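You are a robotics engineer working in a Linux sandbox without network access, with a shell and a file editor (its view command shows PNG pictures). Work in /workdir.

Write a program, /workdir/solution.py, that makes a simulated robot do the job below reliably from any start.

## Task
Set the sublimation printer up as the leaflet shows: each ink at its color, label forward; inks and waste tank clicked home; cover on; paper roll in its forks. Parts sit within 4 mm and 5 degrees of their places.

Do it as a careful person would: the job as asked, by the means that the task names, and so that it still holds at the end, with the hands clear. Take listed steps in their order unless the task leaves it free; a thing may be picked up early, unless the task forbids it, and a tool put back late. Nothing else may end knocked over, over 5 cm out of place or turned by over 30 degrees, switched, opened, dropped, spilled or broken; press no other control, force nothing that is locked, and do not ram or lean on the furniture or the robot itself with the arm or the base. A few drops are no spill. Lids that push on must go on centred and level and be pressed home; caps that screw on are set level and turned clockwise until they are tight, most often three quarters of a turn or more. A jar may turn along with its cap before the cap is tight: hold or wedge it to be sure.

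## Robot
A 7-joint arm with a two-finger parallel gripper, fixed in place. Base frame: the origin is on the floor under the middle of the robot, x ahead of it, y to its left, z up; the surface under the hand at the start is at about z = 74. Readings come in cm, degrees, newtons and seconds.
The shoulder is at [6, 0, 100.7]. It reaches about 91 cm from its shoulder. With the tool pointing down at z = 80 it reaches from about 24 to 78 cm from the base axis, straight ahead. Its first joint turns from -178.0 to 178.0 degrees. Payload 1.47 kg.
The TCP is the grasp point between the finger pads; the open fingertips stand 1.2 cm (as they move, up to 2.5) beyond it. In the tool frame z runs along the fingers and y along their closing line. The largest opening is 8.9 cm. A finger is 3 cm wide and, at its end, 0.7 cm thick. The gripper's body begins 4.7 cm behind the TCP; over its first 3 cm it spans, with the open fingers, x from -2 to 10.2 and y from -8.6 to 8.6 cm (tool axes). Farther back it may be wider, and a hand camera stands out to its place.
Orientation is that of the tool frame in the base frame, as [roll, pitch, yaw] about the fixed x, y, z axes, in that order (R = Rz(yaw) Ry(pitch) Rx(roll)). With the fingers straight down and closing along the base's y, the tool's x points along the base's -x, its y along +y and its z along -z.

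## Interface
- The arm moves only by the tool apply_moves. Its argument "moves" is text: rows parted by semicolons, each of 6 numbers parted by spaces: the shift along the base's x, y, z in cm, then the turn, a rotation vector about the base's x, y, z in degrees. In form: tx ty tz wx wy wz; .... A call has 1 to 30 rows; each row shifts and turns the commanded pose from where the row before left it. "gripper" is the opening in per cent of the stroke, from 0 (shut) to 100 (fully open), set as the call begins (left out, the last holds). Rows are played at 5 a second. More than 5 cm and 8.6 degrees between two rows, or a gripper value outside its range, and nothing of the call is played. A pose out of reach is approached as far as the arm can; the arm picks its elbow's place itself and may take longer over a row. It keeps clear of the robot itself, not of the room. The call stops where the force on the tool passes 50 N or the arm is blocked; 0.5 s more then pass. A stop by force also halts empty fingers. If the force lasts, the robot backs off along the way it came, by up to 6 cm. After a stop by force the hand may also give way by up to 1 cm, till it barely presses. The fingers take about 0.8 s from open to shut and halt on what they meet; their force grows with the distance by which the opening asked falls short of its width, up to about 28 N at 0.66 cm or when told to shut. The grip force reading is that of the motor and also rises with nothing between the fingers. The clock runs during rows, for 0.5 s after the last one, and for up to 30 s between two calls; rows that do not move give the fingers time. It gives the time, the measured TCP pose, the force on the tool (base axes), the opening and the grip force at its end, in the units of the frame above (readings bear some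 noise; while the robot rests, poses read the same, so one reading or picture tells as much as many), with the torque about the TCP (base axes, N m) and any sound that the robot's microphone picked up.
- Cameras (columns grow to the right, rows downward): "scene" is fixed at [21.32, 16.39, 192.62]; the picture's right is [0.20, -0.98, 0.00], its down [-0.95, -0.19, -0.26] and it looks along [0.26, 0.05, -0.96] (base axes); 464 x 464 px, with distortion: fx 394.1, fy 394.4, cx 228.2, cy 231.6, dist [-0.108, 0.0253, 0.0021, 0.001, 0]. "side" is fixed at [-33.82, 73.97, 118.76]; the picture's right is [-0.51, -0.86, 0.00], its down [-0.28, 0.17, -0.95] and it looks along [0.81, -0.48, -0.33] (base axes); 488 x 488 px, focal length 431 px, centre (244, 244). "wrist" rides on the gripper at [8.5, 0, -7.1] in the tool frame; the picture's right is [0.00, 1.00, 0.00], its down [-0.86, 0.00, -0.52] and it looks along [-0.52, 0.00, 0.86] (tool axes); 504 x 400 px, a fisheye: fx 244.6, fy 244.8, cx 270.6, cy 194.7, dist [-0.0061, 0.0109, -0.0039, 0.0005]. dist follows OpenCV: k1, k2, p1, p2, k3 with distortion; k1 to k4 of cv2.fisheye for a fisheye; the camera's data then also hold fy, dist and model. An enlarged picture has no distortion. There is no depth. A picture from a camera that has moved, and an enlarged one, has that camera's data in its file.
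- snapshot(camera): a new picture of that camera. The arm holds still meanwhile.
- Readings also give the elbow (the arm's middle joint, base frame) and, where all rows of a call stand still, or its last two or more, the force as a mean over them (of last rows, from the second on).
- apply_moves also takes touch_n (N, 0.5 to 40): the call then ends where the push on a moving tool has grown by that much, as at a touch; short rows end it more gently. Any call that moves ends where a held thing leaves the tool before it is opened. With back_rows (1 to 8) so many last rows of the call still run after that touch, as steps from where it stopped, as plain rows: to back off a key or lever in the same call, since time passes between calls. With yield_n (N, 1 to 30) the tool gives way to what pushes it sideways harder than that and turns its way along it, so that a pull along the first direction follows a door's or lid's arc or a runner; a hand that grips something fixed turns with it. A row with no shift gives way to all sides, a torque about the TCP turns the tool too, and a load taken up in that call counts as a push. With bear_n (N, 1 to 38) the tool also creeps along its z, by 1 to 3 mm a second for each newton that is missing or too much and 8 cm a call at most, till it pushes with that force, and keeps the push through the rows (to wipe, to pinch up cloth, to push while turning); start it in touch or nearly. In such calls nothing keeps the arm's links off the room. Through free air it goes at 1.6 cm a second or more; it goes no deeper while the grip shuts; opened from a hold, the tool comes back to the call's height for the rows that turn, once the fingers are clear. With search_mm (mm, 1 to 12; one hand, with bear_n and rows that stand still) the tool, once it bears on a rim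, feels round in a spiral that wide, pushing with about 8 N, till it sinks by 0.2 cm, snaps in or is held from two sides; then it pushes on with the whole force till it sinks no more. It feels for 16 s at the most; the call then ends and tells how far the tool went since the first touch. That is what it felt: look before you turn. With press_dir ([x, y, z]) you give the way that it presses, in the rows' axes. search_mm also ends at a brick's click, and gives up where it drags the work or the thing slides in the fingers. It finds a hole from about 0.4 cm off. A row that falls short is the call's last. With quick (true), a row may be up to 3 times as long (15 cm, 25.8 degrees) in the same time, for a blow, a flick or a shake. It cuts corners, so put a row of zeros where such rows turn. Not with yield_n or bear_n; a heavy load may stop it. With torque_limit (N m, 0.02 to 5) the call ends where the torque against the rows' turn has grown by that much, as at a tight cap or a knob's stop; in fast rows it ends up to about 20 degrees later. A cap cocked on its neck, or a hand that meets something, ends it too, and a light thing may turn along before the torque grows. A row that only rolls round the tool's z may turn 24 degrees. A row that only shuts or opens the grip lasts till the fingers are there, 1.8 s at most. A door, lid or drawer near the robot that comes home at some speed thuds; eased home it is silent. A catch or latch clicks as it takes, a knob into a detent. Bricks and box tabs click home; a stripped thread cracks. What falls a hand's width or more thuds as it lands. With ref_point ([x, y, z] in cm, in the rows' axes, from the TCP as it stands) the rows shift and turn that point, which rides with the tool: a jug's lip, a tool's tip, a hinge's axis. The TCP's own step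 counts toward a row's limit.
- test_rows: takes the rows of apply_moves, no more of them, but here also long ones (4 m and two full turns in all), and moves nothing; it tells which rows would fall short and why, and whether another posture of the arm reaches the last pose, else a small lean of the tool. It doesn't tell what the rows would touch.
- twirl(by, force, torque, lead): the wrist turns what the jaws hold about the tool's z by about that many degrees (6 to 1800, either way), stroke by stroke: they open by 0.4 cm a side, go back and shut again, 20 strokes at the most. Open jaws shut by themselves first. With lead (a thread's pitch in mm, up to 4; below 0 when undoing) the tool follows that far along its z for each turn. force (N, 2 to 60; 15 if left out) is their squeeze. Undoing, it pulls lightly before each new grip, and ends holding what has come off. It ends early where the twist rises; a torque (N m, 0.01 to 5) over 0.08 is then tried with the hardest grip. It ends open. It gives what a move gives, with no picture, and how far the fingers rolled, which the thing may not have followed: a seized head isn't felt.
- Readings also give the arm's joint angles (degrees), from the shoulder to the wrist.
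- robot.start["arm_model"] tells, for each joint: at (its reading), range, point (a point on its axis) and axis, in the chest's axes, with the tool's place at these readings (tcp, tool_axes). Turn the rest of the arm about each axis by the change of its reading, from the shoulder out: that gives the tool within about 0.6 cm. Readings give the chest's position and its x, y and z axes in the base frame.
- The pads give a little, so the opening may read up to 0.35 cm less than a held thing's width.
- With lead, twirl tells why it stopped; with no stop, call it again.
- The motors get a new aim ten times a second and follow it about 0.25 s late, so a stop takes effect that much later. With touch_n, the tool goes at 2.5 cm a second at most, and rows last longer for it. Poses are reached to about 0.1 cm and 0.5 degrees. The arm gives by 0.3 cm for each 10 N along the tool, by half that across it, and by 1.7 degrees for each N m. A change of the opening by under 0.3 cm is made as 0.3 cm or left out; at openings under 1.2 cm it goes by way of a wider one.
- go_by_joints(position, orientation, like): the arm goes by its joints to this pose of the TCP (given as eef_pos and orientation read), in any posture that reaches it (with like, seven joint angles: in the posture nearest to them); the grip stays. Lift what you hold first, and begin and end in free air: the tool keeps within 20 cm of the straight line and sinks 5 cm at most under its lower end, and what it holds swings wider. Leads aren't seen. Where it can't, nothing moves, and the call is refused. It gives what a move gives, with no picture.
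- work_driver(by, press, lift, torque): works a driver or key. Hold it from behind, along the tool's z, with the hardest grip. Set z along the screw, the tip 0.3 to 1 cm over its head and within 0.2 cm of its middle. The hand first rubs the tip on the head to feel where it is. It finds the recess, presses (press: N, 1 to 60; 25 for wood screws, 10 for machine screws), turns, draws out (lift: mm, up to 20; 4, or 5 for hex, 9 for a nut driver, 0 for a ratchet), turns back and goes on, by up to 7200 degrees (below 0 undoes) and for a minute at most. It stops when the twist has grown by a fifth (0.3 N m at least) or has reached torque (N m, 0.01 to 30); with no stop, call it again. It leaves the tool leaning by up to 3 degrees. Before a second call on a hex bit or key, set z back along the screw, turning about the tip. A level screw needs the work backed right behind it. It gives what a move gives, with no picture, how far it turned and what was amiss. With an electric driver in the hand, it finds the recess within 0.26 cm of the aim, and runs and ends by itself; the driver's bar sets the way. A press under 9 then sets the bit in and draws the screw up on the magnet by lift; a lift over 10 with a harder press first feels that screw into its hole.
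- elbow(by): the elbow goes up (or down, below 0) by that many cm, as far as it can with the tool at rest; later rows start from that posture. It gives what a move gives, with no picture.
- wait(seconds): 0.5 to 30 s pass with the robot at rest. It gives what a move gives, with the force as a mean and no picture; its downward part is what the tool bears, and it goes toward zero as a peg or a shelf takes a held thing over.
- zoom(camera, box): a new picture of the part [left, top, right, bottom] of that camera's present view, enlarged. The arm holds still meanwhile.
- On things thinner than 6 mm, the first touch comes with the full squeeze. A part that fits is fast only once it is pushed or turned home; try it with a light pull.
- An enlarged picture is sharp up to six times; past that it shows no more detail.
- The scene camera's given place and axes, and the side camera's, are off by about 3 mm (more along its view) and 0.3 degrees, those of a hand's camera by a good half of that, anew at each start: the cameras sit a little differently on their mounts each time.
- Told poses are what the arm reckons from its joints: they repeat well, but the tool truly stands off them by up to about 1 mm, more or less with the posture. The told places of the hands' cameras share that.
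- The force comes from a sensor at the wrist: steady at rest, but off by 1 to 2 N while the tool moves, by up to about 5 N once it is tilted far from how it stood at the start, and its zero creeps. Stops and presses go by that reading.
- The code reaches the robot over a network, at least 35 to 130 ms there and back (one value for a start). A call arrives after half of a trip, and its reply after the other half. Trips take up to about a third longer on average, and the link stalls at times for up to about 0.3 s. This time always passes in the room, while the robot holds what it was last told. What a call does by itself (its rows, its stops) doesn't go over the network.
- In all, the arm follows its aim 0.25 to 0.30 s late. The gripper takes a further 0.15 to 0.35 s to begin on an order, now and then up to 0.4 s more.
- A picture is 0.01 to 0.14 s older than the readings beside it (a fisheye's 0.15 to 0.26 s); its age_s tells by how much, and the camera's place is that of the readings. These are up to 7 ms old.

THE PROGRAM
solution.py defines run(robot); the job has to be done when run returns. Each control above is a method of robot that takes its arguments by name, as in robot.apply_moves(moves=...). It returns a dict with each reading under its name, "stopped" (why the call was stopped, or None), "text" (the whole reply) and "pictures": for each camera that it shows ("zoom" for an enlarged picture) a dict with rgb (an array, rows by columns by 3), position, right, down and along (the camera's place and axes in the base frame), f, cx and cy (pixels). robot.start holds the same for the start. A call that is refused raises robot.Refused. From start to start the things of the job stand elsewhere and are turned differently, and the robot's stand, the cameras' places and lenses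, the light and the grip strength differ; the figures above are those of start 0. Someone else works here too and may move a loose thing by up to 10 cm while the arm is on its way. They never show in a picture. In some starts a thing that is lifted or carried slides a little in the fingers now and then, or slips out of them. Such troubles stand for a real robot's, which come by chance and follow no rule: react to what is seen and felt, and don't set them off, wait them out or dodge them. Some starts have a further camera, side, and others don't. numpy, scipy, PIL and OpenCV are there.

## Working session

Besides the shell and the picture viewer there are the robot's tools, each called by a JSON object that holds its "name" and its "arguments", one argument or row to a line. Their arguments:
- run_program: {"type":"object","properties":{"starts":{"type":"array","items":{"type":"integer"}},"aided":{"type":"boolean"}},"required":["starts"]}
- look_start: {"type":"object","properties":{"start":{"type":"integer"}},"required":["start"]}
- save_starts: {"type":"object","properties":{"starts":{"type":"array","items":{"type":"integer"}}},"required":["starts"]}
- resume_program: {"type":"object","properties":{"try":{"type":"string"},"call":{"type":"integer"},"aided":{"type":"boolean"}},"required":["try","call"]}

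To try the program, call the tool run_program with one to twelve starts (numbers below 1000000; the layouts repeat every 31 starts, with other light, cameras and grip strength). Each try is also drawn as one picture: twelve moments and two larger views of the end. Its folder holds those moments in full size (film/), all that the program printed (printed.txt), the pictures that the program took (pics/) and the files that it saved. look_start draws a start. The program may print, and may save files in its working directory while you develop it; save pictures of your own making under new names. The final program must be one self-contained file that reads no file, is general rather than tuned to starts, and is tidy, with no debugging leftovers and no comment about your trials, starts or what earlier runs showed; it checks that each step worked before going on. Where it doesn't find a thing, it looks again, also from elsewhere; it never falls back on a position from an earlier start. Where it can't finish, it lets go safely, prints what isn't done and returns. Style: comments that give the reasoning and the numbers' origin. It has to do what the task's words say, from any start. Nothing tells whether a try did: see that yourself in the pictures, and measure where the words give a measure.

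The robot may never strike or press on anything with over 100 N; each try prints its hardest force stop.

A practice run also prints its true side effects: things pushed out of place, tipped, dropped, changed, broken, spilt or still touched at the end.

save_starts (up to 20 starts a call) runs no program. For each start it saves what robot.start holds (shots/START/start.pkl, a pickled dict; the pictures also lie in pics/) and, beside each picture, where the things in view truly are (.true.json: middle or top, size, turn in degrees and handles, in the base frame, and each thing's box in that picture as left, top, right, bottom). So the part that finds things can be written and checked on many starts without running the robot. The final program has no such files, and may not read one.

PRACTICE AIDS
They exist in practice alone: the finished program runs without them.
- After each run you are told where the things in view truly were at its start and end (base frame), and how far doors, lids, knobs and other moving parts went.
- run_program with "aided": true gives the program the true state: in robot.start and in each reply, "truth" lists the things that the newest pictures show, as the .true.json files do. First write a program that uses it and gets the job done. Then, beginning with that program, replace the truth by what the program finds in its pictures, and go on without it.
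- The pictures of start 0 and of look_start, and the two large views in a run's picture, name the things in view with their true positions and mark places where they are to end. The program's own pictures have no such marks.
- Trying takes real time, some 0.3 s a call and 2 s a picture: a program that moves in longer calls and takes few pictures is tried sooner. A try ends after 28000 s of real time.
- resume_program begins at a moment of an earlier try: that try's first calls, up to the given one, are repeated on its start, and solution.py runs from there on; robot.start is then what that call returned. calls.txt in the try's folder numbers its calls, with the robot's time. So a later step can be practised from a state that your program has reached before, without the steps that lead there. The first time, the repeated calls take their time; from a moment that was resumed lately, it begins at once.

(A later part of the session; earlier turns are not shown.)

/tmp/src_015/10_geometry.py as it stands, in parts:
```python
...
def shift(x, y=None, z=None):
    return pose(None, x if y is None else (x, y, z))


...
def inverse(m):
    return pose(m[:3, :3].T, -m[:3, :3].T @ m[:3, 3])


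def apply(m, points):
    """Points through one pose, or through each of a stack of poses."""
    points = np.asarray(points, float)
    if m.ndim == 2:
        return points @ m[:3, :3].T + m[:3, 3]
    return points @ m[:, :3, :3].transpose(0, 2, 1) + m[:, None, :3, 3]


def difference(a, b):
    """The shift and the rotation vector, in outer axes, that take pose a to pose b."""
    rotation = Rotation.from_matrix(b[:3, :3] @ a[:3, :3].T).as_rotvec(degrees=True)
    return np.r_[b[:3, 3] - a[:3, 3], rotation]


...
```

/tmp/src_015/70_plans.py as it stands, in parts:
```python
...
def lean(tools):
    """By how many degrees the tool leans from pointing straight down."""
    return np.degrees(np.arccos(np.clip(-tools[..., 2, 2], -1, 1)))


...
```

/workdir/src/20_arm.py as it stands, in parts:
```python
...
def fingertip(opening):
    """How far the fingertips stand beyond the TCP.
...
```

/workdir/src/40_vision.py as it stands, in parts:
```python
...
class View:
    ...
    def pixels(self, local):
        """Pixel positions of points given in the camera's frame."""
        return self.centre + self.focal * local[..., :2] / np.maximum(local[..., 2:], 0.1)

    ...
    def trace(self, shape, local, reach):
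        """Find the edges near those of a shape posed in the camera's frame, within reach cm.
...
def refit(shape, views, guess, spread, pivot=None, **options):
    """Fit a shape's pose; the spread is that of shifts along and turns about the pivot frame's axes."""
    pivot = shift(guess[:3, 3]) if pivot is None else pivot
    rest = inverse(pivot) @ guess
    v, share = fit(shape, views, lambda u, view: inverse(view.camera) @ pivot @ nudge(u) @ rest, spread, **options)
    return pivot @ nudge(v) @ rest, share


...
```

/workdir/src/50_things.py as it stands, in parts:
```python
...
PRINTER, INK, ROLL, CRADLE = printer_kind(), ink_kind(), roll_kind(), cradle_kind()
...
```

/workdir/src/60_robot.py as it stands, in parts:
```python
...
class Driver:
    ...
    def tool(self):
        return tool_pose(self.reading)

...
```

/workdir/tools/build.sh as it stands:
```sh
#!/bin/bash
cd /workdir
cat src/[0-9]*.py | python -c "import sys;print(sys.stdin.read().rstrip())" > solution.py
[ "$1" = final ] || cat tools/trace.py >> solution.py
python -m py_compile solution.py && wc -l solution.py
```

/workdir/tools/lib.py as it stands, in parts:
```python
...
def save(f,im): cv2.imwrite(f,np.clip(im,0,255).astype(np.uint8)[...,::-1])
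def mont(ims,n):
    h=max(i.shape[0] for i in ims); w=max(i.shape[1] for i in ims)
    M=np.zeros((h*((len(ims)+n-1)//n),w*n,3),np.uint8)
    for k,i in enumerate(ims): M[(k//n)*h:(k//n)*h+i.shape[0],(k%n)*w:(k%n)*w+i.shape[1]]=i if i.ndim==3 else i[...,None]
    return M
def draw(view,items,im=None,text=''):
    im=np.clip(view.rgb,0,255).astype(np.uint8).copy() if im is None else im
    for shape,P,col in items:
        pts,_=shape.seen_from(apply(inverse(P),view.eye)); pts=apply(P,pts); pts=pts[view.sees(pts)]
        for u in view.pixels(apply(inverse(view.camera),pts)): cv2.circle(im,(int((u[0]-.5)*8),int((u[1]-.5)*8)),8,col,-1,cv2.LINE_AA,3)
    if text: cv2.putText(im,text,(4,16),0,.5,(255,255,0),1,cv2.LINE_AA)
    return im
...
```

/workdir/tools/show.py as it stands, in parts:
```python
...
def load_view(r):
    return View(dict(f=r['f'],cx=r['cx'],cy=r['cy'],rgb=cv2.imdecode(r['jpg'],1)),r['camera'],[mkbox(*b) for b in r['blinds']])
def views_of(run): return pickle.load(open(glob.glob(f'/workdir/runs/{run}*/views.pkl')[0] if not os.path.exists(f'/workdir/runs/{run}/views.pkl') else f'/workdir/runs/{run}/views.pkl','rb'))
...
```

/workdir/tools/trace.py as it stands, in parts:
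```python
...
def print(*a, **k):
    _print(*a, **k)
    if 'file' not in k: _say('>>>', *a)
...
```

View /tmp/a.png

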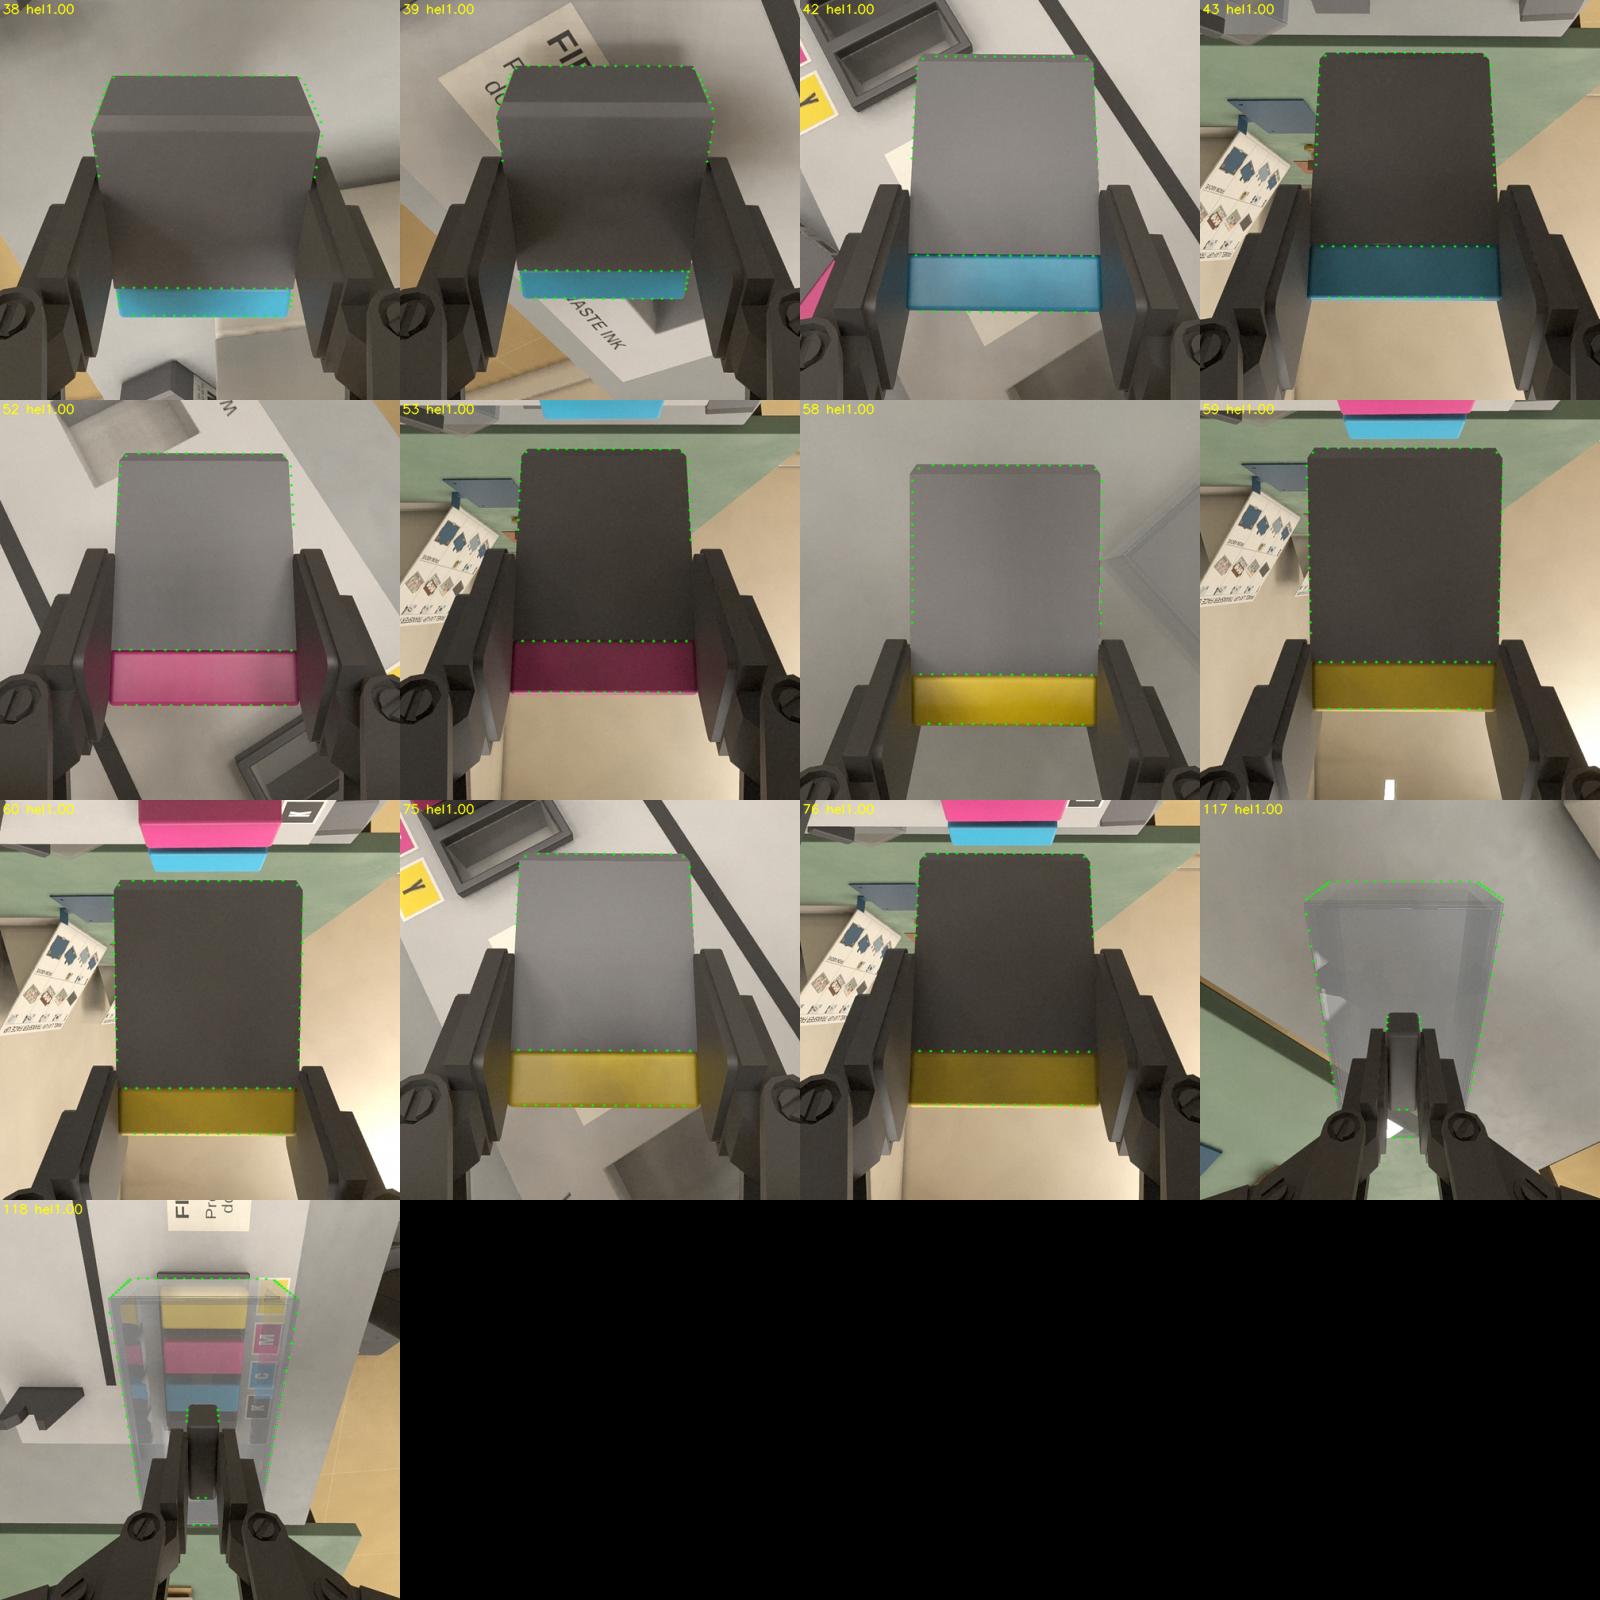

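```bash
cd /workdir; grep -c "Unsure" src/*.py; tools/build.sh; python tools/survey_test.py 015_start10 2>&1 | tail -3
```

```text
src/10_geometry.py:0
src/20_arm.py:0
src/30_shapes.py:0
src/40_vision.py:0
src/50_things.py:0
src/60_robot.py:1
src/70_plans.py:0
src/80_scene.py:1
src/90_job.py:1
1816 solution.py
10  was 0.84/0.00 pap 0.89/0.36 cya 0.89/0.06 mag 0.91/0.00 yel 0.88/0.00 cov 0.82/0.00 bla 0.97/0.14F | ghost [(np.float64(0.77), [19.0, 2.0, 2.0]), (np.float64(0.76), [19.0, -5.0, 3.0])] 25s
```

{"name": "run_program", "arguments": {
  "starts": [10,2,3,7,11,13]
}}

```text
start 10: the program ran to its end; ended at 611 s after 413 calls; force stops 0; side effects: none; picture: runs/016_start10/film.png
truly, at the start (base frame, cm): ink bay cover middle [30.3, 63.9, 76.9], turned 71.0 degrees; transfer paper roll middle [81.2, 15.6, 77.7], turned 44.0 degrees; waste ink tank middle [65.4, 12.5, 76.9], turned 170.0 degrees; black ink cartridge middle [11.2, 59.6, 75.1], turned 156.0 degrees; cyan ink cartridge middle [32.8, 23.8, 75.1], turned -127.0 degrees; magenta ink cartridge middle [13.0, 48.1, 75.1], turned 38.0 degrees; yellow ink cartridge middle [23.5, 45.2, 75.1], turned -1.0 degrees; sublimation printer middle [47.6, 34.9, 81.8], turned -45.0 degrees
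truly, at the end (base frame, cm): ink bay cover middle [37.3, 37.8, 87.7], turned 135.0 degrees; transfer paper roll middle [52.5, 40.0, 88.2], turned 135.0 degrees; waste ink tank middle [52.7, 22.4, 84.4], turned 135.0 degrees; black ink cartridge middle [34.1, 40.9, 85.0], turned -45.0 degrees; cyan ink cartridge middle [36.3, 38.8, 85.1], turned -45.0 degrees; magenta ink cartridge middle [38.4, 36.7, 85.1], turned -45.0 degrees; yellow ink cartridge middle [40.5, 34.6, 85.0], turned -45.0 degrees
The printer is set up.

start 2: the program ran to its end; ended at 710 s after 478 calls; force stops 0; side effects: none; picture: runs/016_start2/film.png
truly, at the start (base frame, cm): ink bay cover middle [67.1, 3.9, 76.9], turned 141.0 degrees; transfer paper roll middle [50.6, -62.9, 77.7], turned -1.0 degrees; waste ink tank middle [53.1, -51.2, 76.9], turned 79.0 degrees; black ink cartridge middle [58.0, 16.4, 75.1], turned 28.0 degrees; cyan ink cartridge middle [35.4, 3.9, 75.1], turned 65.0 degrees; magenta ink cartridge middle [46.2, 14.4, 75.1], turned 147.0 degrees; yellow ink cartridge middle [35.1, -9.1, 75.1], turned -102.0 degrees
truly, at the end (base frame, cm): ink bay cover middle [48.2, -14.8, 87.7], turned 90.0 degrees; transfer paper roll middle [60.6, -24.0, 88.2], turned 90.0 degrees; waste ink tank middle [48.1, -36.5, 84.4], turned 90.0 degrees; black ink cartridge middle [48.1, -10.2, 85.0], turned -90.0 degrees; cyan ink cartridge middle [48.1, -13.2, 85.0], turned -90.0 degrees; magenta ink cartridge middle [48.1, -16.2, 85.0], turned -90.0 degrees; yellow ink cartridge middle [48.1, -19.2, 85.0], turned -90.0 degrees
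cover: it isn't in the fingers
The printer is set up.

start 3: the program ran to its end; ended at 797 s after 524 calls; force stops 0; side effects: none; picture: runs/016_start3/film.png
truly, at the start (base frame, cm): ink bay cover middle [54.5, -5.5, 76.9], turned -36.0 degrees; transfer paper roll middle [8.3, -70.9, 77.7], turned -40.0 degrees; waste ink tank middle [18.2, -58.8, 76.9], turned 130.0 degrees; black ink cartridge middle [39.7, -9.9, 75.1], turned 109.0 degrees; cyan ink cartridge middle [62.5, -36.2, 75.1], turned 45.0 degrees; magenta ink cartridge middle [54.2, -20.6, 75.1], turned -7.0 degrees; yellow ink cartridge middle [70.3, -25.1, 75.1], turned 82.0 degrees; sublimation printer middle [34.9, -40.5, 81.8], turned -135.0 degrees
truly, at the end (base frame, cm): ink bay cover middle [37.7, -30.3, 87.7], turned -135.0 degrees; transfer paper roll middle [40.0, -45.5, 88.2], turned 45.0 degrees; waste ink tank middle [22.3, -45.7, 84.4], turned 45.0 degrees; black ink cartridge middle [40.9, -27.1, 85.0], turned -135.0 degrees; cyan ink cartridge middle [38.8, -29.2, 85.0], turned -136.0 degrees; magenta ink cartridge middle [36.7, -31.3, 85.0], turned -135.0 degrees; yellow ink cartridge middle [34.6, -33.5, 85.0], turned -135.0 degrees
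cover: it isn't where it was
The printer is set up.

start 7: the program ran to its end; ended at 897 s after 661 calls; force stops 1, the hardest at 50 N; side effects: none; picture: runs/016_start7/film.png
truly, at the start (base frame, cm): ink bay cover middle [34.3, 51.1, 76.9], turned -138.0 degrees; transfer paper roll middle [82.5, 7.8, 77.7], turned 43.0 degrees; waste ink tank middle [54.7, -3.3, 76.9], turned -97.0 degrees; black ink cartridge middle [25.2, 41.1, 75.1], turned 142.0 degrees; cyan ink cartridge middle [17.7, 50.6, 75.1], turned -79.0 degrees; magenta ink cartridge middle [28.8, 62.6, 75.1], turned -110.0 degrees; yellow ink cartridge middle [21.6, 29.5, 75.1], turned 39.0 degrees; sublimation printer middle [47.6, 27.8, 81.8], turned -45.0 degrees
truly, at the end (base frame, cm): ink bay cover middle [34.1, 51.0, 76.9], turned -138.0 degrees; transfer paper roll middle [82.5, 7.8, 77.7], turned 43.0 degrees; waste ink tank middle [54.7, -3.3, 76.9], turned -97.0 degrees; black ink cartridge middle [34.1, 33.9, 85.1], turned -45.0 degrees; cyan ink cartridge middle [36.3, 31.7, 85.0], turned -45.0 degrees; magenta ink cartridge middle [38.4, 29.6, 85.0], turned -45.0 degrees; yellow ink cartridge middle [40.5, 27.5, 85.0], turned -45.0 degrees
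cyan ink: stopped in row 4: the held thing left the tool; the commanded pose is now the measured one
magenta ink: the held thing left the tool; the commanded pose is now the measured one
cover: it can't be set down the way it is held
cover: stopped in row 2: the force on the tool passed its limit at 50 N (the readings are from after the stop); the commanded pose is now the measured one
cover: it doesn't go in
cover: it doesn't go in
cover: it doesn't go in
cover: it doesn't go in
cover: it doesn't go in
cover: it doesn't go in
cover: it doesn't go in
cover: it doesn't go in
Leaving: it doesn't go in
Not done: cover, waste tank, paper roll

start 11: the program ran to its end; ended at 812 s after 421 calls; force stops 0; side effects: none; picture: runs/016_start11/film.png
truly, at the start (base frame, cm): ink bay cover middle [38.5, 52.7, 76.9], turned -45.0 degrees; transfer paper roll middle [81.3, 6.3, 77.7], turned 47.0 degrees; waste ink tank middle [59.6, -1.5, 76.9], turned -62.0 degrees; black ink cartridge middle [18.4, 37.8, 75.1], turned -69.0 degrees; cyan ink cartridge middle [34.7, 38.6, 75.1], turned 65.0 degrees; magenta ink cartridge middle [37.0, 21.1, 75.1], turned 36.0 degrees; yellow ink cartridge middle [26.1, 47.0, 75.1], turned -10.0 degrees; sublimation printer middle [58.2, 24.3, 81.8], turned -45.0 degrees
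truly, at the end (base frame, cm): ink bay cover middle [38.5, 52.7, 76.9], turned -45.0 degrees; transfer paper roll middle [81.3, 6.3, 77.7], turned 47.0 degrees; waste ink tank middle [59.6, -1.5, 76.9], turned -62.0 degrees; black ink cartridge middle [44.7, 30.4, 85.0], turned -45.0 degrees; cyan ink cartridge middle [46.9, 28.2, 85.0], turned -45.0 degrees; magenta ink cartridge middle [37.0, 21.1, 75.1], turned 36.0 degrees; yellow ink cartridge middle [51.1, 24.0, 85.0], turned -45.0 degrees
magenta ink: there is no way to take it
magenta ink: there is no way to take it
magenta ink: there is no way to take it
yellow ink: it doesn't go in
magenta ink: there is no way to take it
magenta ink: there is no way to take it
magenta ink: there is no way to take it
magenta ink: there is no way to take it
magenta ink: there is no way to take it
magenta ink: there is no way to take it
magenta ink: there is no way to take it
Not done: magenta ink, cover, waste tank, paper roll

start 13: the program ran to its end; ended at 825 s after 572 calls; force stops 0; side effects: none; picture: runs/016_start13/film.png
truly, at the start (base frame, cm): ink bay cover middle [39.7, 63.5, 76.9], turned 63.0 degrees; transfer paper roll middle [73.2, -6.5, 77.7], turned 21.0 degrees; waste ink tank middle [43.0, 7.1, 76.9], turned -19.0 degrees; black ink cartridge middle [26.2, 38.2, 75.1], turned 68.0 degrees; cyan ink cartridge middle [21.8, 49.8, 75.1], turned -119.0 degrees; magenta ink cartridge middle [21.5, 26.7, 75.1], turned -61.0 degrees; yellow ink cartridge middle [34.0, 46.3, 75.1], turned 139.0 degrees
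truly, at the end (base frame, cm): ink bay cover middle [40.9, 27.2, 87.7], turned -45.0 degrees; transfer paper roll middle [56.2, 29.4, 88.2], turned 135.0 degrees; waste ink tank middle [56.3, 11.7, 84.4], turned -45.0 degrees; black ink cartridge middle [37.7, 30.3, 85.0], turned -45.0 degrees; cyan ink cartridge middle [39.8, 28.2, 85.0], turned -45.0 degrees; magenta ink cartridge middle [41.9, 26.1, 85.1], turned -45.0 degrees; yellow ink cartridge middle [44.0, 24.0, 85.0], turned -45.0 degrees
black ink: it doesn't go in
cyan ink: the held thing left the tool; the commanded pose is now the measured one
yellow ink: stopped in row 4: the held thing left the tool; the commanded pose is now the measured one
The printer is set up.
```

```bash
cd /workdir; cat > tools/log.sh <<'EOF'
#!/bin/bash
# log.sh RUN FROM TO : condensed log between robot times
grep -v -E "match|survey |printer v|joints off|NOT confirmed cradle" /workdir/runs/$1/log.txt | awk -F'[][]' -v a=${2:-0} -v b=${3:-99999} '$2>=a && $2<=b' | cut -c1-${4:-175}
EOF
chmod +x tools/log.sh; grep -n ">>>" runs/016_start7/log.txt | head -5; tools/log.sh 016_start7 600 760; echo; grep ">>>" runs/016_start11/log.txt | head -5; grep ">>>" runs/016_start13/log.txt runs/016_start3/log.txt runs/016_start2/log.txt
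```

```text
81:[203] >>> cyan ink: stopped in row 4: the held thing left the tool; the commanded pose is now the measured one
157:[378] >>> magenta ink: the held thing left the tool; the commanded pose is now the measured one
269:[674] >>> cover: it can't be set down the way it is held
274:[681] >>> cover: stopped in row 2: the force on the tool passed its limit at 50 N (the readings are from after the stop); the commanded pose is now the measured one
284:[703] >>> cover: it doesn't go in
[604]   in hand v67 [ 0.18  0.02 -0.02 -0.07  2.48  0.06] w 5.01
[610]     apply_moves z 89.07 F [-0.7 -1.  -0.2] w 5.01  stopped in row 12: the force on the tool
[613] ADVANCE yellow ink
[619]   label True [-5.22 -4.88  9.61  1.08  3.21 -1.98]
[619]   offset yellow ink [-0.23  0.26  2.  ] 3.9 deg
[619] PRESS yellow ink
[619]   offset yellow ink [-0.23  0.26  2.  ] 3.9 deg
[626]     apply_moves z 93.26 F [-0.4  0.2  0.1] w 0.00  stopped in row 6: the force on the tool 
[629]     apply_moves z 92.72 F [-2.5 -2.  10.3] w 0.00  
[630]     apply_moves z 92.56 F [-3.2 -1.2 14.7] w 0.00  
[631]     apply_moves z 92.47 F [-2.5 -2.  19.3] w 0.00  
[632]     apply_moves z 91.88 F [-2.3 -0.8 15.8] w 0.00  
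[633]     apply_moves z 91.43 F [-1.8  0.1 15. ] w 0.00  
[634]     apply_moves z 91.06 F [-1.8  0.2 15.8] w 0.00  
[635]     apply_moves z 90.94 F [-4.  -1.6 21.4] w 0.00 snap 
[638] ADVANCE yellow ink
[642]   offset yellow ink [-0.06  0.13 -0.27] 2.8 deg
[642] ADVANCE cover
[647] TAKE cover
[647] PLAN cover 28 cost 1.6 w 1.3 lean 0/0 drop 0.0 home [55. 27.  7. 96. -4. 57. 21.] [ 43.  -6.   1. 122.   0.  65.  89.]
[673] SET_DOWN 
[674]   in hand v72 [-0.24  0.06 -1.22 -0.06 -9.81  0.3 ] w 1.29
[674] >>> cover: it can't be set down the way it is held
[674] RECOVER 
[676] SET_DOWN 
[677]   in hand v73 [-0.18  0.03 -0.15 -0.06 -9.51  0.01] w 1.29
[680]   in hand v74 [-0.11  0.01  0.18  0.05 -2.88 -0.09] w 1.29
[681] >>> cover: stopped in row 2: the force on the tool passed its limit at 50 N (the readings are from after the stop); the commanded pose is now the measured one
[681] RECOVER 
[683] SET_DOWN 
[684]   in hand v75 [-0.06 -0.04  1.43 -0.03 11.23  0.42] w 1.29
[687]   in hand v76 [0. 0. 0. 0. 0. 0.] w 1.29
[691]     apply_moves z 81.74 F [-0.7 -0.1 -0.1] w 1.29  stopped in row 5: the force on the tool 
[693]   in hand v77 [ 0.07  0.02 -0.06 -0.04 -1.49 -0.24] w 1.29
[697]     apply_moves z 81.88 F [-0.7  0.1  0.4] w 1.29  stopped in row 3: the force on the tool 
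[699]   in hand v78 [-0.4  -0.06  0.21  0.3  -0.62 -0.21] w 1.29
[702]     apply_moves z 81.97 F [-0.2  0.1  0. ] w 1.29  stopped in row 4: the force on the tool 
[703] >>> cover: it doesn't go in
[703] RECOVER 
[706] SET_DOWN 
[707]   in hand v79 [ 0.54  0.07 -1.89 -0.1  -5.63  0.02] w 1.29
[709]   in hand v80 [-0.18 -0.04  1.76  0.05  9.    0.17] w 1.29
[713]     apply_moves z 81.65 F [-0.6  0.2  0.4] w 1.29  stopped in row 5: the force on the tool 
[715]   in hand v81 [ 0.01 -0.01  0.36  0.03 -1.25 -0.22] w 1.29
[719]     apply_moves z 82.22 F [-0.5  0.4 -0.5] w 1.29  stopped in row 3: the force on the tool 
[721]   in hand v82 [-0.02  0.02  0.06 -0.08  0.04 -0.11] w 1.29
[725]     apply_moves z 82.21 F [-0.6  0.3  0.3] w 1.29  stopped in row 5: the force on the tool 
[726] >>> cover: it doesn't go in
[726] RECOVER 
[728] SET_DOWN 
[730]   in hand v83 [0. 0. 0. 0. 0. 0.] w 1.29
[732]   in hand v84 [0. 0. 0. 0. 0. 0.] w 1.29
[735]     apply_moves z 82.19 F [-0.9  0.2  0.4] w 1.29  stopped in row 4: the force on the tool 
[737]   in hand v85 [ 0.02 -0.   -0.01 -0.04  0.16 -0.08] w 1.29
[740]     apply_moves z 82.17 F [-0.5  0.   0.2] w 1.29  stopped in row 5: the force on the tool 
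[742]   in hand v86 [-0.01  0.01 -0.02 -0.07 -0.22 -0.2 ] w 1.29
[746]     apply_moves z 82.16 F [-0.6  0.1 -0.3] w 1.29  stopped in row 4: the force on the tool 
[748] >>> cover: it doesn't go in
[748] RECOVER 
[750] SET_DOWN 
[751]   in hand v87 [0. 0. 0. 0. 0. 0.] w 1.29
[753]   in hand v88 [0. 0. 0. 0. 0. 0.] w 1.29
[758]     apply_moves z 82.15 F [-1.1 -0.1  0.4] w 1.29  stopped in row 5: the force on the tool 
[760]   in hand v89 [-0.03  0.    0.02 -0.02  0.19  0.02] w 1.29

[258] >>> magenta ink: there is no way to take it
[298] >>> magenta ink: there is no way to take it
[338] >>> magenta ink: there is no way to take it
[431] >>> yellow ink: it doesn't go in
[542] >>> magenta ink: there is no way to take it
runs/016_start13/log.txt:[165] >>> black ink: it doesn't go in
runs/016_start13/log.txt:[304] >>> cyan ink: the held thing left the tool; the commanded pose is now the measured one
runs/016_start13/log.txt:[507] >>> yellow ink: stopped in row 4: the held thing left the tool; the commanded pose is now the measured one
runs/016_start13/log.txt:[825] >>> The printer is set up.
runs/016_start3/log.txt:[594] >>> cover: it isn't where it was
runs/016_start3/log.txt:[797] >>> The printer is set up.
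runs/016_start2/log.txt:[503] >>> cover: it isn't in the fingers
runs/016_start2/log.txt:[710] >>> The printer is set up.
```

```bash
cd /workdir; python tools/show.py 016_start7 70-81; tools/log.sh 016_start11 340 440 150; echo; tools/log.sh 016_start13 40 200 150;  grep -E "match cover" runs/016_start3/log.txt | tail -14
```

```text
[369] SURVEY
[370] ADVANCE yellow ink
[378]   label True x up
[378] TAKE yellow ink
[378] PLAN yellow ink 19 cost 2.9 w 5.0 lean 45/45 drop 1.9 home [ 86.  22.  -1. 117. -54.  60. 131.] [ 3. 30.  8. 88. 32. 90. 49.]
[402] SET_DOWN 
[403]   in hand v54 [0. 0. 0. 0. 0. 0.] w 4.99
[411]   in hand v55 [ 0.21  0.01  0.12 -0.03  6.62  0.05] w 4.99
[417]     apply_moves z 90.86 F [ 1.5 -0.1  1.5] w 4.99  stopped in row 7: the force on the tool 
[419]   in hand v56 [ 0.01 -0.   -0.03  0.05 -0.49 -0.01] w 4.99
[424]     apply_moves z 90.89 F [ 1.8 -0.3  1.3] w 4.99  stopped in row 7: the force on the tool 
[426]   in hand v57 [ 0.   -0.    0.   -0.01  0.73  0.02] w 4.99
[430]     apply_moves z 90.83 F [ 1.7 -0.3  1.6] w 4.99  stopped in row 7: the force on the tool 
[431] >>> yellow ink: it doesn't go in
[431] RECOVER 
[434] SET_DOWN 
[435]   in hand v58 [0. 0. 0. 0. 0. 0.] w 4.99

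[58]   label True x up
[58] TAKE black ink
[58] PLAN black ink 237 cost 4.5 w 5.0 lean 0/0 drop 0.0 [ 6.53 -6.25 11.8  -0.87  0.5   0.  ] [ 61.   4.   1. 135.  -0.  41.  -6.] [ 21.   6.   2. 12
[95] SET_DOWN 
[96]   in hand v13 [0. 0. 0. 0. 0. 0.] w 5.00
[105]   in hand v14 [ 0.06 -0.04  0.56  0.01 -0.18 -0.11] w 5.00
[110]     apply_moves z 88.49 F [ 0.  -0.5  0.5] w 5.00  stopped in row 6: the force on the tool 
[112] ADVANCE black ink
[116] TAKE black ink
[116] PLAN black ink 16 cost 2.7 w 5.0 lean 45/45 drop 1.9 home [ 44.  18.  -1. 103. -39.  85. 130.] [ 18.   9.   3. 118.  41.  78.  48.]
[137] SET_DOWN 
[138]   in hand v17 [-0.32 -0.01  0.52  0.03  1.24 -0.04] w 5.00
[144]   in hand v18 [ 0.27 -0.05 -0.09  0.16 -2.05 -0.06] w 5.00
[149]     apply_moves z 90.99 F [ 1.  -1.4 -0.4] w 5.00  stopped in row 8: the force on the tool 
[152]   in hand v19 [-0.01  0.04 -0.01 -0.15  0.05  0.06] w 5.00
[157]     apply_moves z 91.10 F [ 0.1 -1.   0.7] w 5.00  stopped in row 7: the force on the tool 
[159]   in hand v20 [ 0.02 -0.03 -0.    0.16  0.02 -0.09] w 5.00
[164]     apply_moves z 91.05 F [ 0.3 -0.7  0.3] w 5.00  stopped in row 7: the force on the tool 
[165] >>> black ink: it doesn't go in
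[165] RECOVER 
[167] SET_DOWN 
[168]   in hand v21 [0. 0. 0. 0. 0. 0.] w 5.00
[175]   in hand v22 [ -0.34   0.02   0.04  -0.13 -10.02   0.07] w 5.00
[180]     apply_moves z 87.94 F [-0.1 -0.8  0. ] w 5.00  stopped in row 6: the force on the tool 
[183] SURVEY
[184] ADVANCE black ink
[194] TAKE black ink
[194] PLAN black ink 16 cost 2.6 w 5.0 lean 45/45 drop 1.9 home [ 44.  18.  -1. 103. -39.  85. 130.] [ 18.   9.   3. 118.  41.  78.  48.]
[24]   match cover v5 level 0.85 [-38.59 -10.93  -0.01  -0.18   0.07 -80.52]
[597]   match cover v55 level 0.91 [-39.46  -2.96  -0.01  -0.17   0.04 -78.67]
[597]   match cover v56 level 0.93 [-39.46  -2.96  -0.01  -0.17   0.   -78.66]
[605]   match cover v61 level 0.85 [-39.61  -2.91  -0.07  -0.15   0.02 -78.65]
[605]   match cover v61 loose 0.85 [-39.62  -2.91  -0.12   0.02  -0.01 -78.62]
[622]   match cover v62 level 0.77 [-39.6   -2.91  -0.08  -0.1    0.08 -78.7 ]
[622]   match cover v62 loose 0.78 [-39.6   -2.91  -0.08  -0.01   0.26 -78.75]
[660]   match cover v65 loose 0.79 [ -9.24  -5.2   10.68   0.05   0.34 179.76]
[794]   match cover v77 loose 0.83 [ -9.22  -5.23  10.67  -0.19   0.24 179.65]
```

View /tmp/a.png

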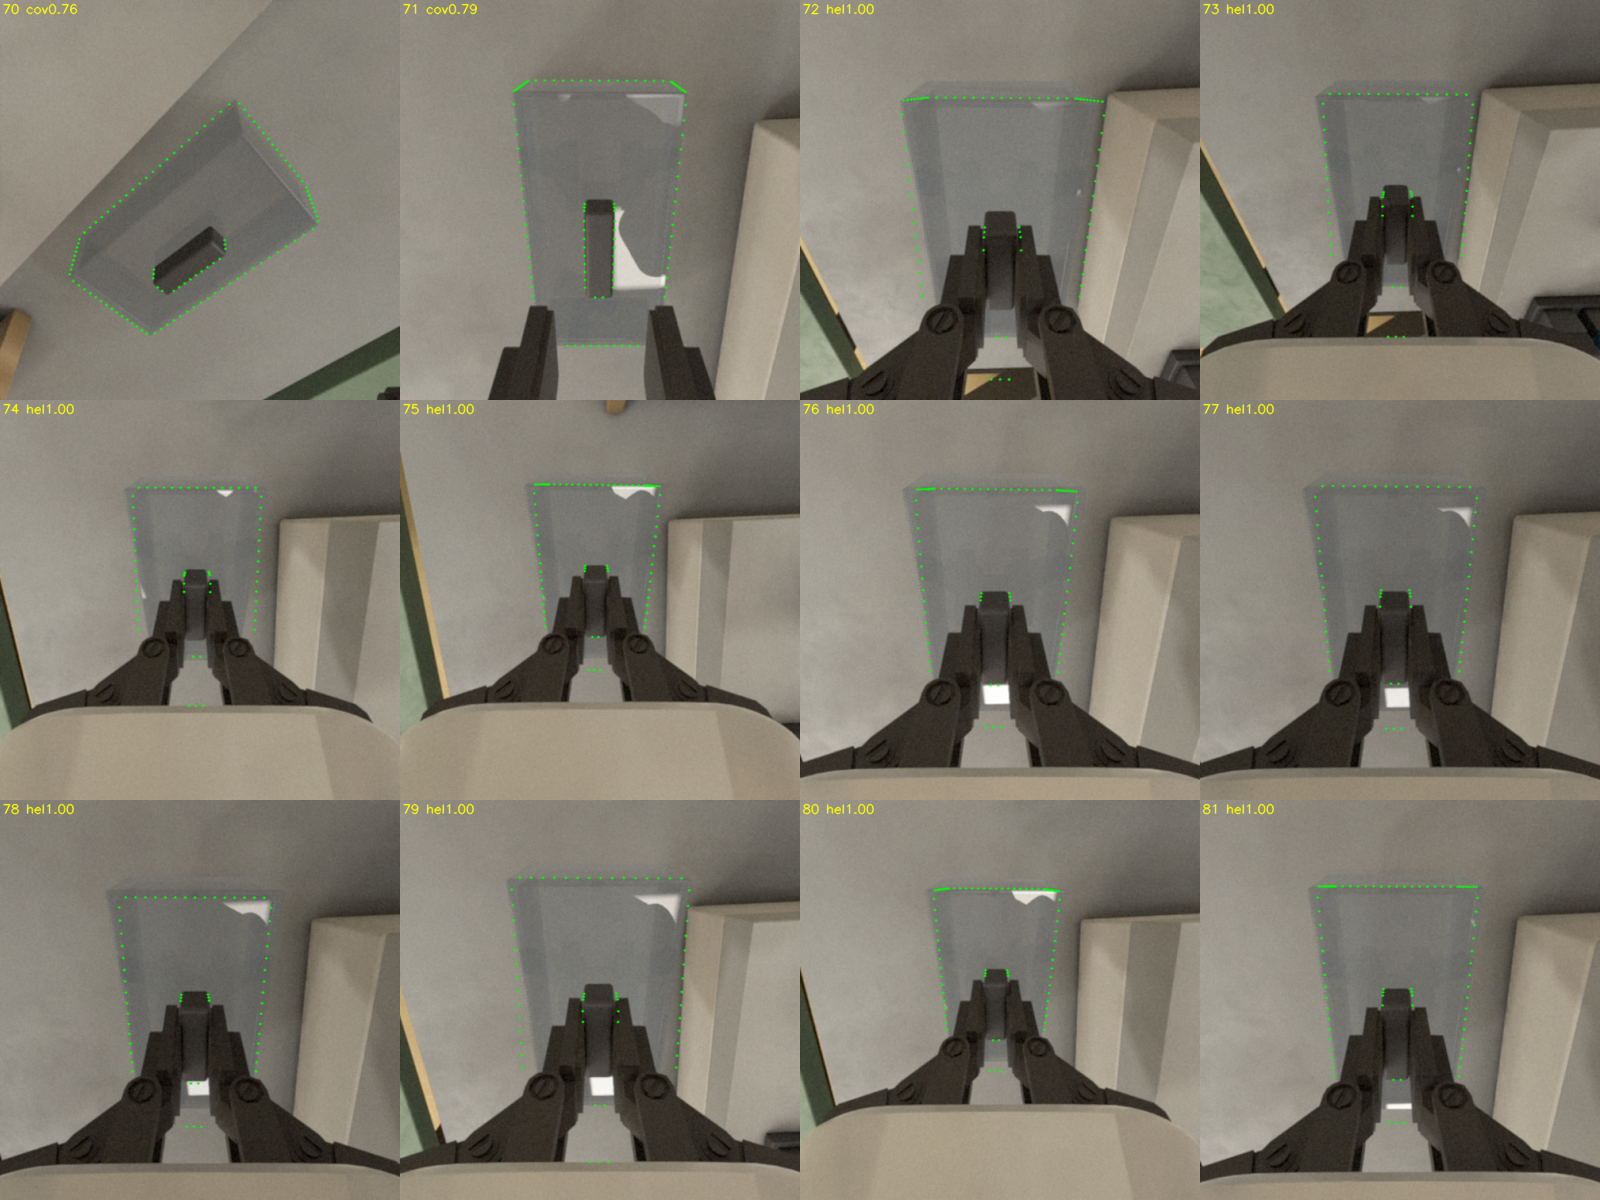

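```bash
cd /workdir; cat > tools/hand_data.py <<'EOF'
exec(open('/workdir/tools/show.py').read())
np.set_printoptions(precision=2,suppress=True,linewidth=200)
def hand_cases(runs):
    """(run, n, kind, view, tool, first grasp, index within the hold, first tool)"""
    for run in runs:
        V=views_of(run); prev=-5
        for n,r in enumerate(V):
            if 'tool' not in r: continue
            if n!=prev+1: g0=inverse(r['before'])@r['tool']; k=0; t0=r['tool']
            else: k+=1
            prev=n
            yield SimpleNamespace(run=run,n=n,kname=r['marks'][-1][0],rec=r,tool=r['tool'],g0=g0,k=k,t0=t0,width=r['width'])
RUNS=[os.path.basename(p) for p in sorted(glob.glob('/workdir/runs/01[56]_*'))]
if not os.path.exists('/tmp/hand.pkl'): pickle.dump(list(hand_cases(RUNS)),open('/tmp/hand.pkl','wb'))
CASES=pickle.load(open('/tmp/hand.pkl','rb'))
EOF
cat > /tmp/h1.py <<'EOF'
exec(open('/workdir/tools/hand_data.py').read())
line=''
for c in CASES:
    if c.kname!='INK' or c.k>1 or abs(c.width-5)>.1: continue
    v=load_view(c.rec); P0=c.tool@inverse(c.g0)
    if not (30<lean(c.t0)<62 or 20<lean(c.t0)): continue
    L=inverse(v.camera)@P0
    pts,found,nor,w=v.trace(INK.shape,L,.2); px=v.pixels(apply(L,pts)); sc=v.focal/apply(L,pts)[:,2]
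    cen=v.pixels(apply(L,[0,0,3.5])); sgn=np.sign(((px-cen)*nor).sum(1)); off=((found-px)*nor).sum(1)*sgn/sc
    ok=w>0.3*w.max(); g=lambda m: np.median(off[m&ok]) if (m&ok).sum()>1 else np.nan
    side=np.abs(pts[:,1])>2.4; 
    res=[g(side&(pts[:,2]<2.5)&(pts[:,2]>.3)&(pts[:,1]>0))+g(side&(pts[:,2]<2.5)&(pts[:,2]>.3)&(pts[:,1]<0)),g(~side&(pts[:,2]<.4)),g(~side&(np.abs(pts[:,2]-5.62)<.05)),g(~side&(pts[:,2]>6.5))]
    F,s=refit(INK.shape,[v],P0,(0.3,0.05,0.3,0.5,3,0.5),c.tool@shift(0,0,fingertip(5)-1)); d=inverse(P0)@F; sx=np.sign(c.g0[0,0])
    line+=f" | w,foot,line,end {np.array(res)} foot x{d[0,3]*sx:5.2f} z{d[2,3]:5.2f} p{difference(inverse(c.tool)@P0,inverse(c.tool)@F)[4]:5.1f}"
    if c.k==1: print(c.run[8:].ljust(3),f"{c.n:3d} {lean(c.t0):.0f}",line.replace('w,foot,line,end ','')); line=''
EOF
python /tmp/h1.py
```

```text
t1   14 45  | [-0.15 -0.08 -0.08 -0.06] foot x-0.36 z-0.00 p -3.0 | [-0.12  0.01 -0.05   nan] foot x-0.29 z-0.03 p -1.6
t1   26 45  | [-0.01  0.04 -0.02 -0.01] foot x 0.04 z-0.02 p -0.2 | [ 0.03  0.15 -0.03 -0.08] foot x 0.11 z-0.14 p  1.9
t1   32 46  | [ 0.02 -0.01  0.06  0.09] foot x 0.10 z 0.06 p -0.5 | [ 0.04  0.14 -0.   -0.04] foot x 0.20 z-0.11 p  2.7
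t1   38 61  | [-0.03  0.    0.01 -0.09] foot x-0.04 z-0.07 p  2.1 | [ 0.01  0.15 -0.05 -0.09] foot x 0.13 z-0.08 p -0.6
t4   43 45  | [ 0.    0.07 -0.03 -0.03] foot x 0.08 z-0.04 p  0.3 | [-0.08  0.11 -0.08   nan] foot x-0.23 z-0.43 p  0.3
t4   53 45  | [-0.02  0.    0.    0.01] foot x 0.00 z 0.01 p -0.4 | [-0.07  0.12 -0.02   nan] foot x 0.05 z-0.40 p  4.7
t4   59 30  | [0.03 0.02 0.03 0.04] foot x 0.09 z 0.01 p  0.0 | [0.15 0.07 0.04  nan] foot x 0.38 z-0.03 p  2.4
t4   76 45  | [0.02 0.02 0.04 0.05] foot x 0.12 z 0.02 p  0.2 | [ 0.06  0.17 -0.03 -0.13] foot x 0.24 z-0.13 p  3.0
t4  108 30  | [-0.03 -0.02  0.01  0.02] foot x-0.07 z 0.02 p -0.9 | [ 0.03  0.15 -0.09 -0.12] foot x 0.16 z-0.13 p  1.6
t9   14 30  | [ 0.    0.06 -0.05 -0.04] foot x-0.01 z-0.05 p -0.4 | [ 0.01  0.13 -0.12 -0.14] foot x 0.05 z-0.13 p  0.5
t9   33 45  | [-0.02  0.05 -0.03 -0.04] foot x 0.03 z-0.04 p  0.2 | [ 0.01  0.15 -0.05 -0.16] foot x 0.09 z-0.15 p  2.0
t9   43 45  | [-0.04  0.05  0.02 -0.05] foot x 0.00 z-0.05 p  0.2 | [-0.02  0.13 -0.04 -0.17] foot x 0.05 z-0.14 p  2.2
t9   49 45  | [-0.03 -0.02  0.02  0.01] foot x 0.00 z 0.01 p  0.3 | [-0.01  0.09 -0.01 -0.12] foot x 0.05 z-0.10 p  1.8
t10  14 45  | [-0.01 -0.03  0.06  0.07] foot x 0.03 z 0.05 p -0.4 | [ 0.01  0.05 -0.   -0.03] foot x 0.13 z-0.04 p  2.4
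t10  24 45  | [ 0.    0.04 -0.    0.  ] foot x 0.08 z-0.01 p  0.1 | [ 0.04  0.18 -0.03 -0.14] foot x 0.15 z-0.15 p  1.8
t10  30 45  | [ 0.01 -0.01  0.06  0.08] foot x 0.08 z 0.05 p -0.4 | [ 0.05  0.16 -0.01 -0.11] foot x 0.22 z-0.12 p  2.6
t10  36 45  | [-0.    0.07 -0.04 -0.04] foot x 0.06 z-0.05 p  0.0 | [ 0.04  0.21 -0.07 -0.18] foot x 0.16 z-0.18 p  1.9
t11  14 46  | [0.05 0.03 0.06 0.1 ] foot x 0.16 z 0.04 p -0.6 | [ 0.09  0.2  -0.09 -0.03] foot x 0.29 z-0.13 p  2.1
t11  25 45  | [ 0.04  0.09 -0.03 -0.01] foot x 0.14 z-0.04 p -0.2 | [ 0.07  0.07 -0.15 -0.19] foot x 0.26 z-0.23 p  1.4
t11  55 45  | [ 0.01  0.08 -0.03 -0.03] foot x 0.09 z-0.05 p  0.2 | [ 0.06  0.03 -0.14 -0.25] foot x-0.14 z-0.14 p  3.7
t11  71 45  | [-0.    0.    0.03  0.03] foot x 0.06 z 0.02 p  0.1 | [ 0.04 -0.02 -0.06 -0.17] foot x 0.16 z-0.17 p  2.2
t13  18 46  | [-0.2  -0.06 -0.09 -0.15] foot x-0.43 z-0.07 p -1.7 | [-0.14  0.12 -0.27 -0.29] foot x-0.40 z-0.27 p -1.3
t13  33 45  | [-0.03  0.04 -0.04 -0.04] foot x-0.00 z-0.04 p -0.3 | [-0.21  0.21 -0.02   nan] foot x-0.02 z-0.23 p  0.2
t13  50 46  | [-0.01 -0.    0.03  0.04] foot x 0.14 z 0.03 p  1.7 | [ 0.02  0.13 -0.03 -0.06] foot x 0.29 z-0.09 p  5.0
t13  56 45  | [ 0.01 -0.04  0.08  0.09] foot x 0.06 z 0.07 p -0.3 | [ 0.05  0.13  0.   -0.08] foot x 0.20 z-0.10 p  2.2
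t13  75 45  | [0.01 0.03 0.02 0.04] foot x 0.11 z 0.01 p -0.0 | [ 0.03  0.09  0.04 -0.07] foot x 0.19 z-0.06 p  2.9
t2   18 45  | [-0.05 -0.04  0.02  0.02] foot x-0.06 z 0.03 p  0.0 | [-0.02  0.06 -0.05 -0.04] foot x 0.02 z-0.05 p -0.3
t2   24 30  | [ 0.   -0.02 -0.04 -0.05] foot x-0.01 z 0.06 p  0.6 | [ 0.01 -0.02 -0.04 -0.05] foot x 0.01 z 0.07 p  0.5
t2   28 45  | [-0.04 -0.02  0.02  0.  ] foot x-0.01 z 0.01 p  0.6 | [ 0.01  0.1   0.02 -0.05] foot x 0.29 z-0.05 p  3.7
t2   34 45  | [-0.    0.19 -0.13 -0.17] foot x 0.17 z-0.17 p  2.2 | [ 0.01  0.08 -0.2  -0.25] foot x 0.29 z-0.25 p  3.3
t2   40 60  | [-0.06  0.01  0.02 -0.01] foot x 0.01 z-0.01 p  0.8 | [-0.26  0.1  -0.19 -0.05] foot x 0.04 z-0.05 p -2.8
t3   18 45  | [-0.01  0.03  0.01  0.02] foot x 0.08 z-0.00 p  0.3 | [ 0.01  0.15 -0.12 -0.11] foot x 0.12 z-0.16 p  2.7
t3   28 45  | [-0.02 -0.    0.02  0.02] foot x 0.03 z 0.01 p  0.3 | [ 0.01  0.13 -0.02 -0.14] foot x 0.12 z-0.12 p  2.7
t3   38 45  | [ 0.07  0.09  0.02 -0.05] foot x 0.28 z-0.04 p  3.9 | [ 0.04  0.19 -0.05 -0.17] foot x 0.12 z-0.17 p  1.6
t3   50 45  | [ 0.    0.07 -0.03 -0.04] foot x 0.07 z-0.05 p  0.4 | [ 0.05  0.2  -0.07 -0.18] foot x 0.18 z-0.18 p  2.1
t7   18 45  | [ 0.03  0.08 -0.    0.01] foot x 0.16 z-0.03 p  0.3 | [ 0.09  0.01 -0.     nan] foot x 0.22 z-0.01 p  0.9
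t7   37 45  | [0.02 0.03 0.03 0.05] foot x 0.12 z 0.02 p  0.1 | [ 0.06  0.03 -0.06 -0.12] foot x 0.42 z-0.14 p  4.0
t7   57 45  | [0.06 0.03 0.02 0.03] foot x 0.12 z 0.01 p  0.2 | [ 0.08  0.19  0.   -0.04] foot x 0.46 z-0.08 p  3.6
t7   67 45  | [0.03 0.02 0.06 0.08] foot x 0.16 z 0.04 p  0.5 | [ 0.06  0.18  0.02 -0.09] foot x 0.30 z-0.10 p  3.1
```

```bash
cd /workdir; cat > /tmp/h2.py <<'EOF'
exec(open('/workdir/tools/hand_data.py').read())
want=[('016_start13',17),('016_start13',18),('016_start13',20),('016_start13',22),('016_start11',54),('016_start11',55),('016_start2',39),('016_start2',40),('016_start13',32),('016_start13',33),('015_start1',13),('015_start1',14)]
ims=[]
for r,n in want:
    c=[c for c in CASES if (c.run,c.n)==(r,n)][0]; v=load_view(c.rec)
    im=(255*(cv2.imdecode(c.rec['jpg'],1)/255.)**0.7).astype(np.uint8)
    ims.append(cv2.resize(draw(v,[(INK.shape,c.tool@inverse(c.g0),(255,0,0)),(INK.shape,c.rec['marks'][-1][3],(0,255,0))],im,f'{r} {n}'),(450,450),interpolation=cv2.INTER_AREA))
save('/tmp/a.png',mont(ims,4))
EOF
python /tmp/h2.py
```

```text
(no output)
```

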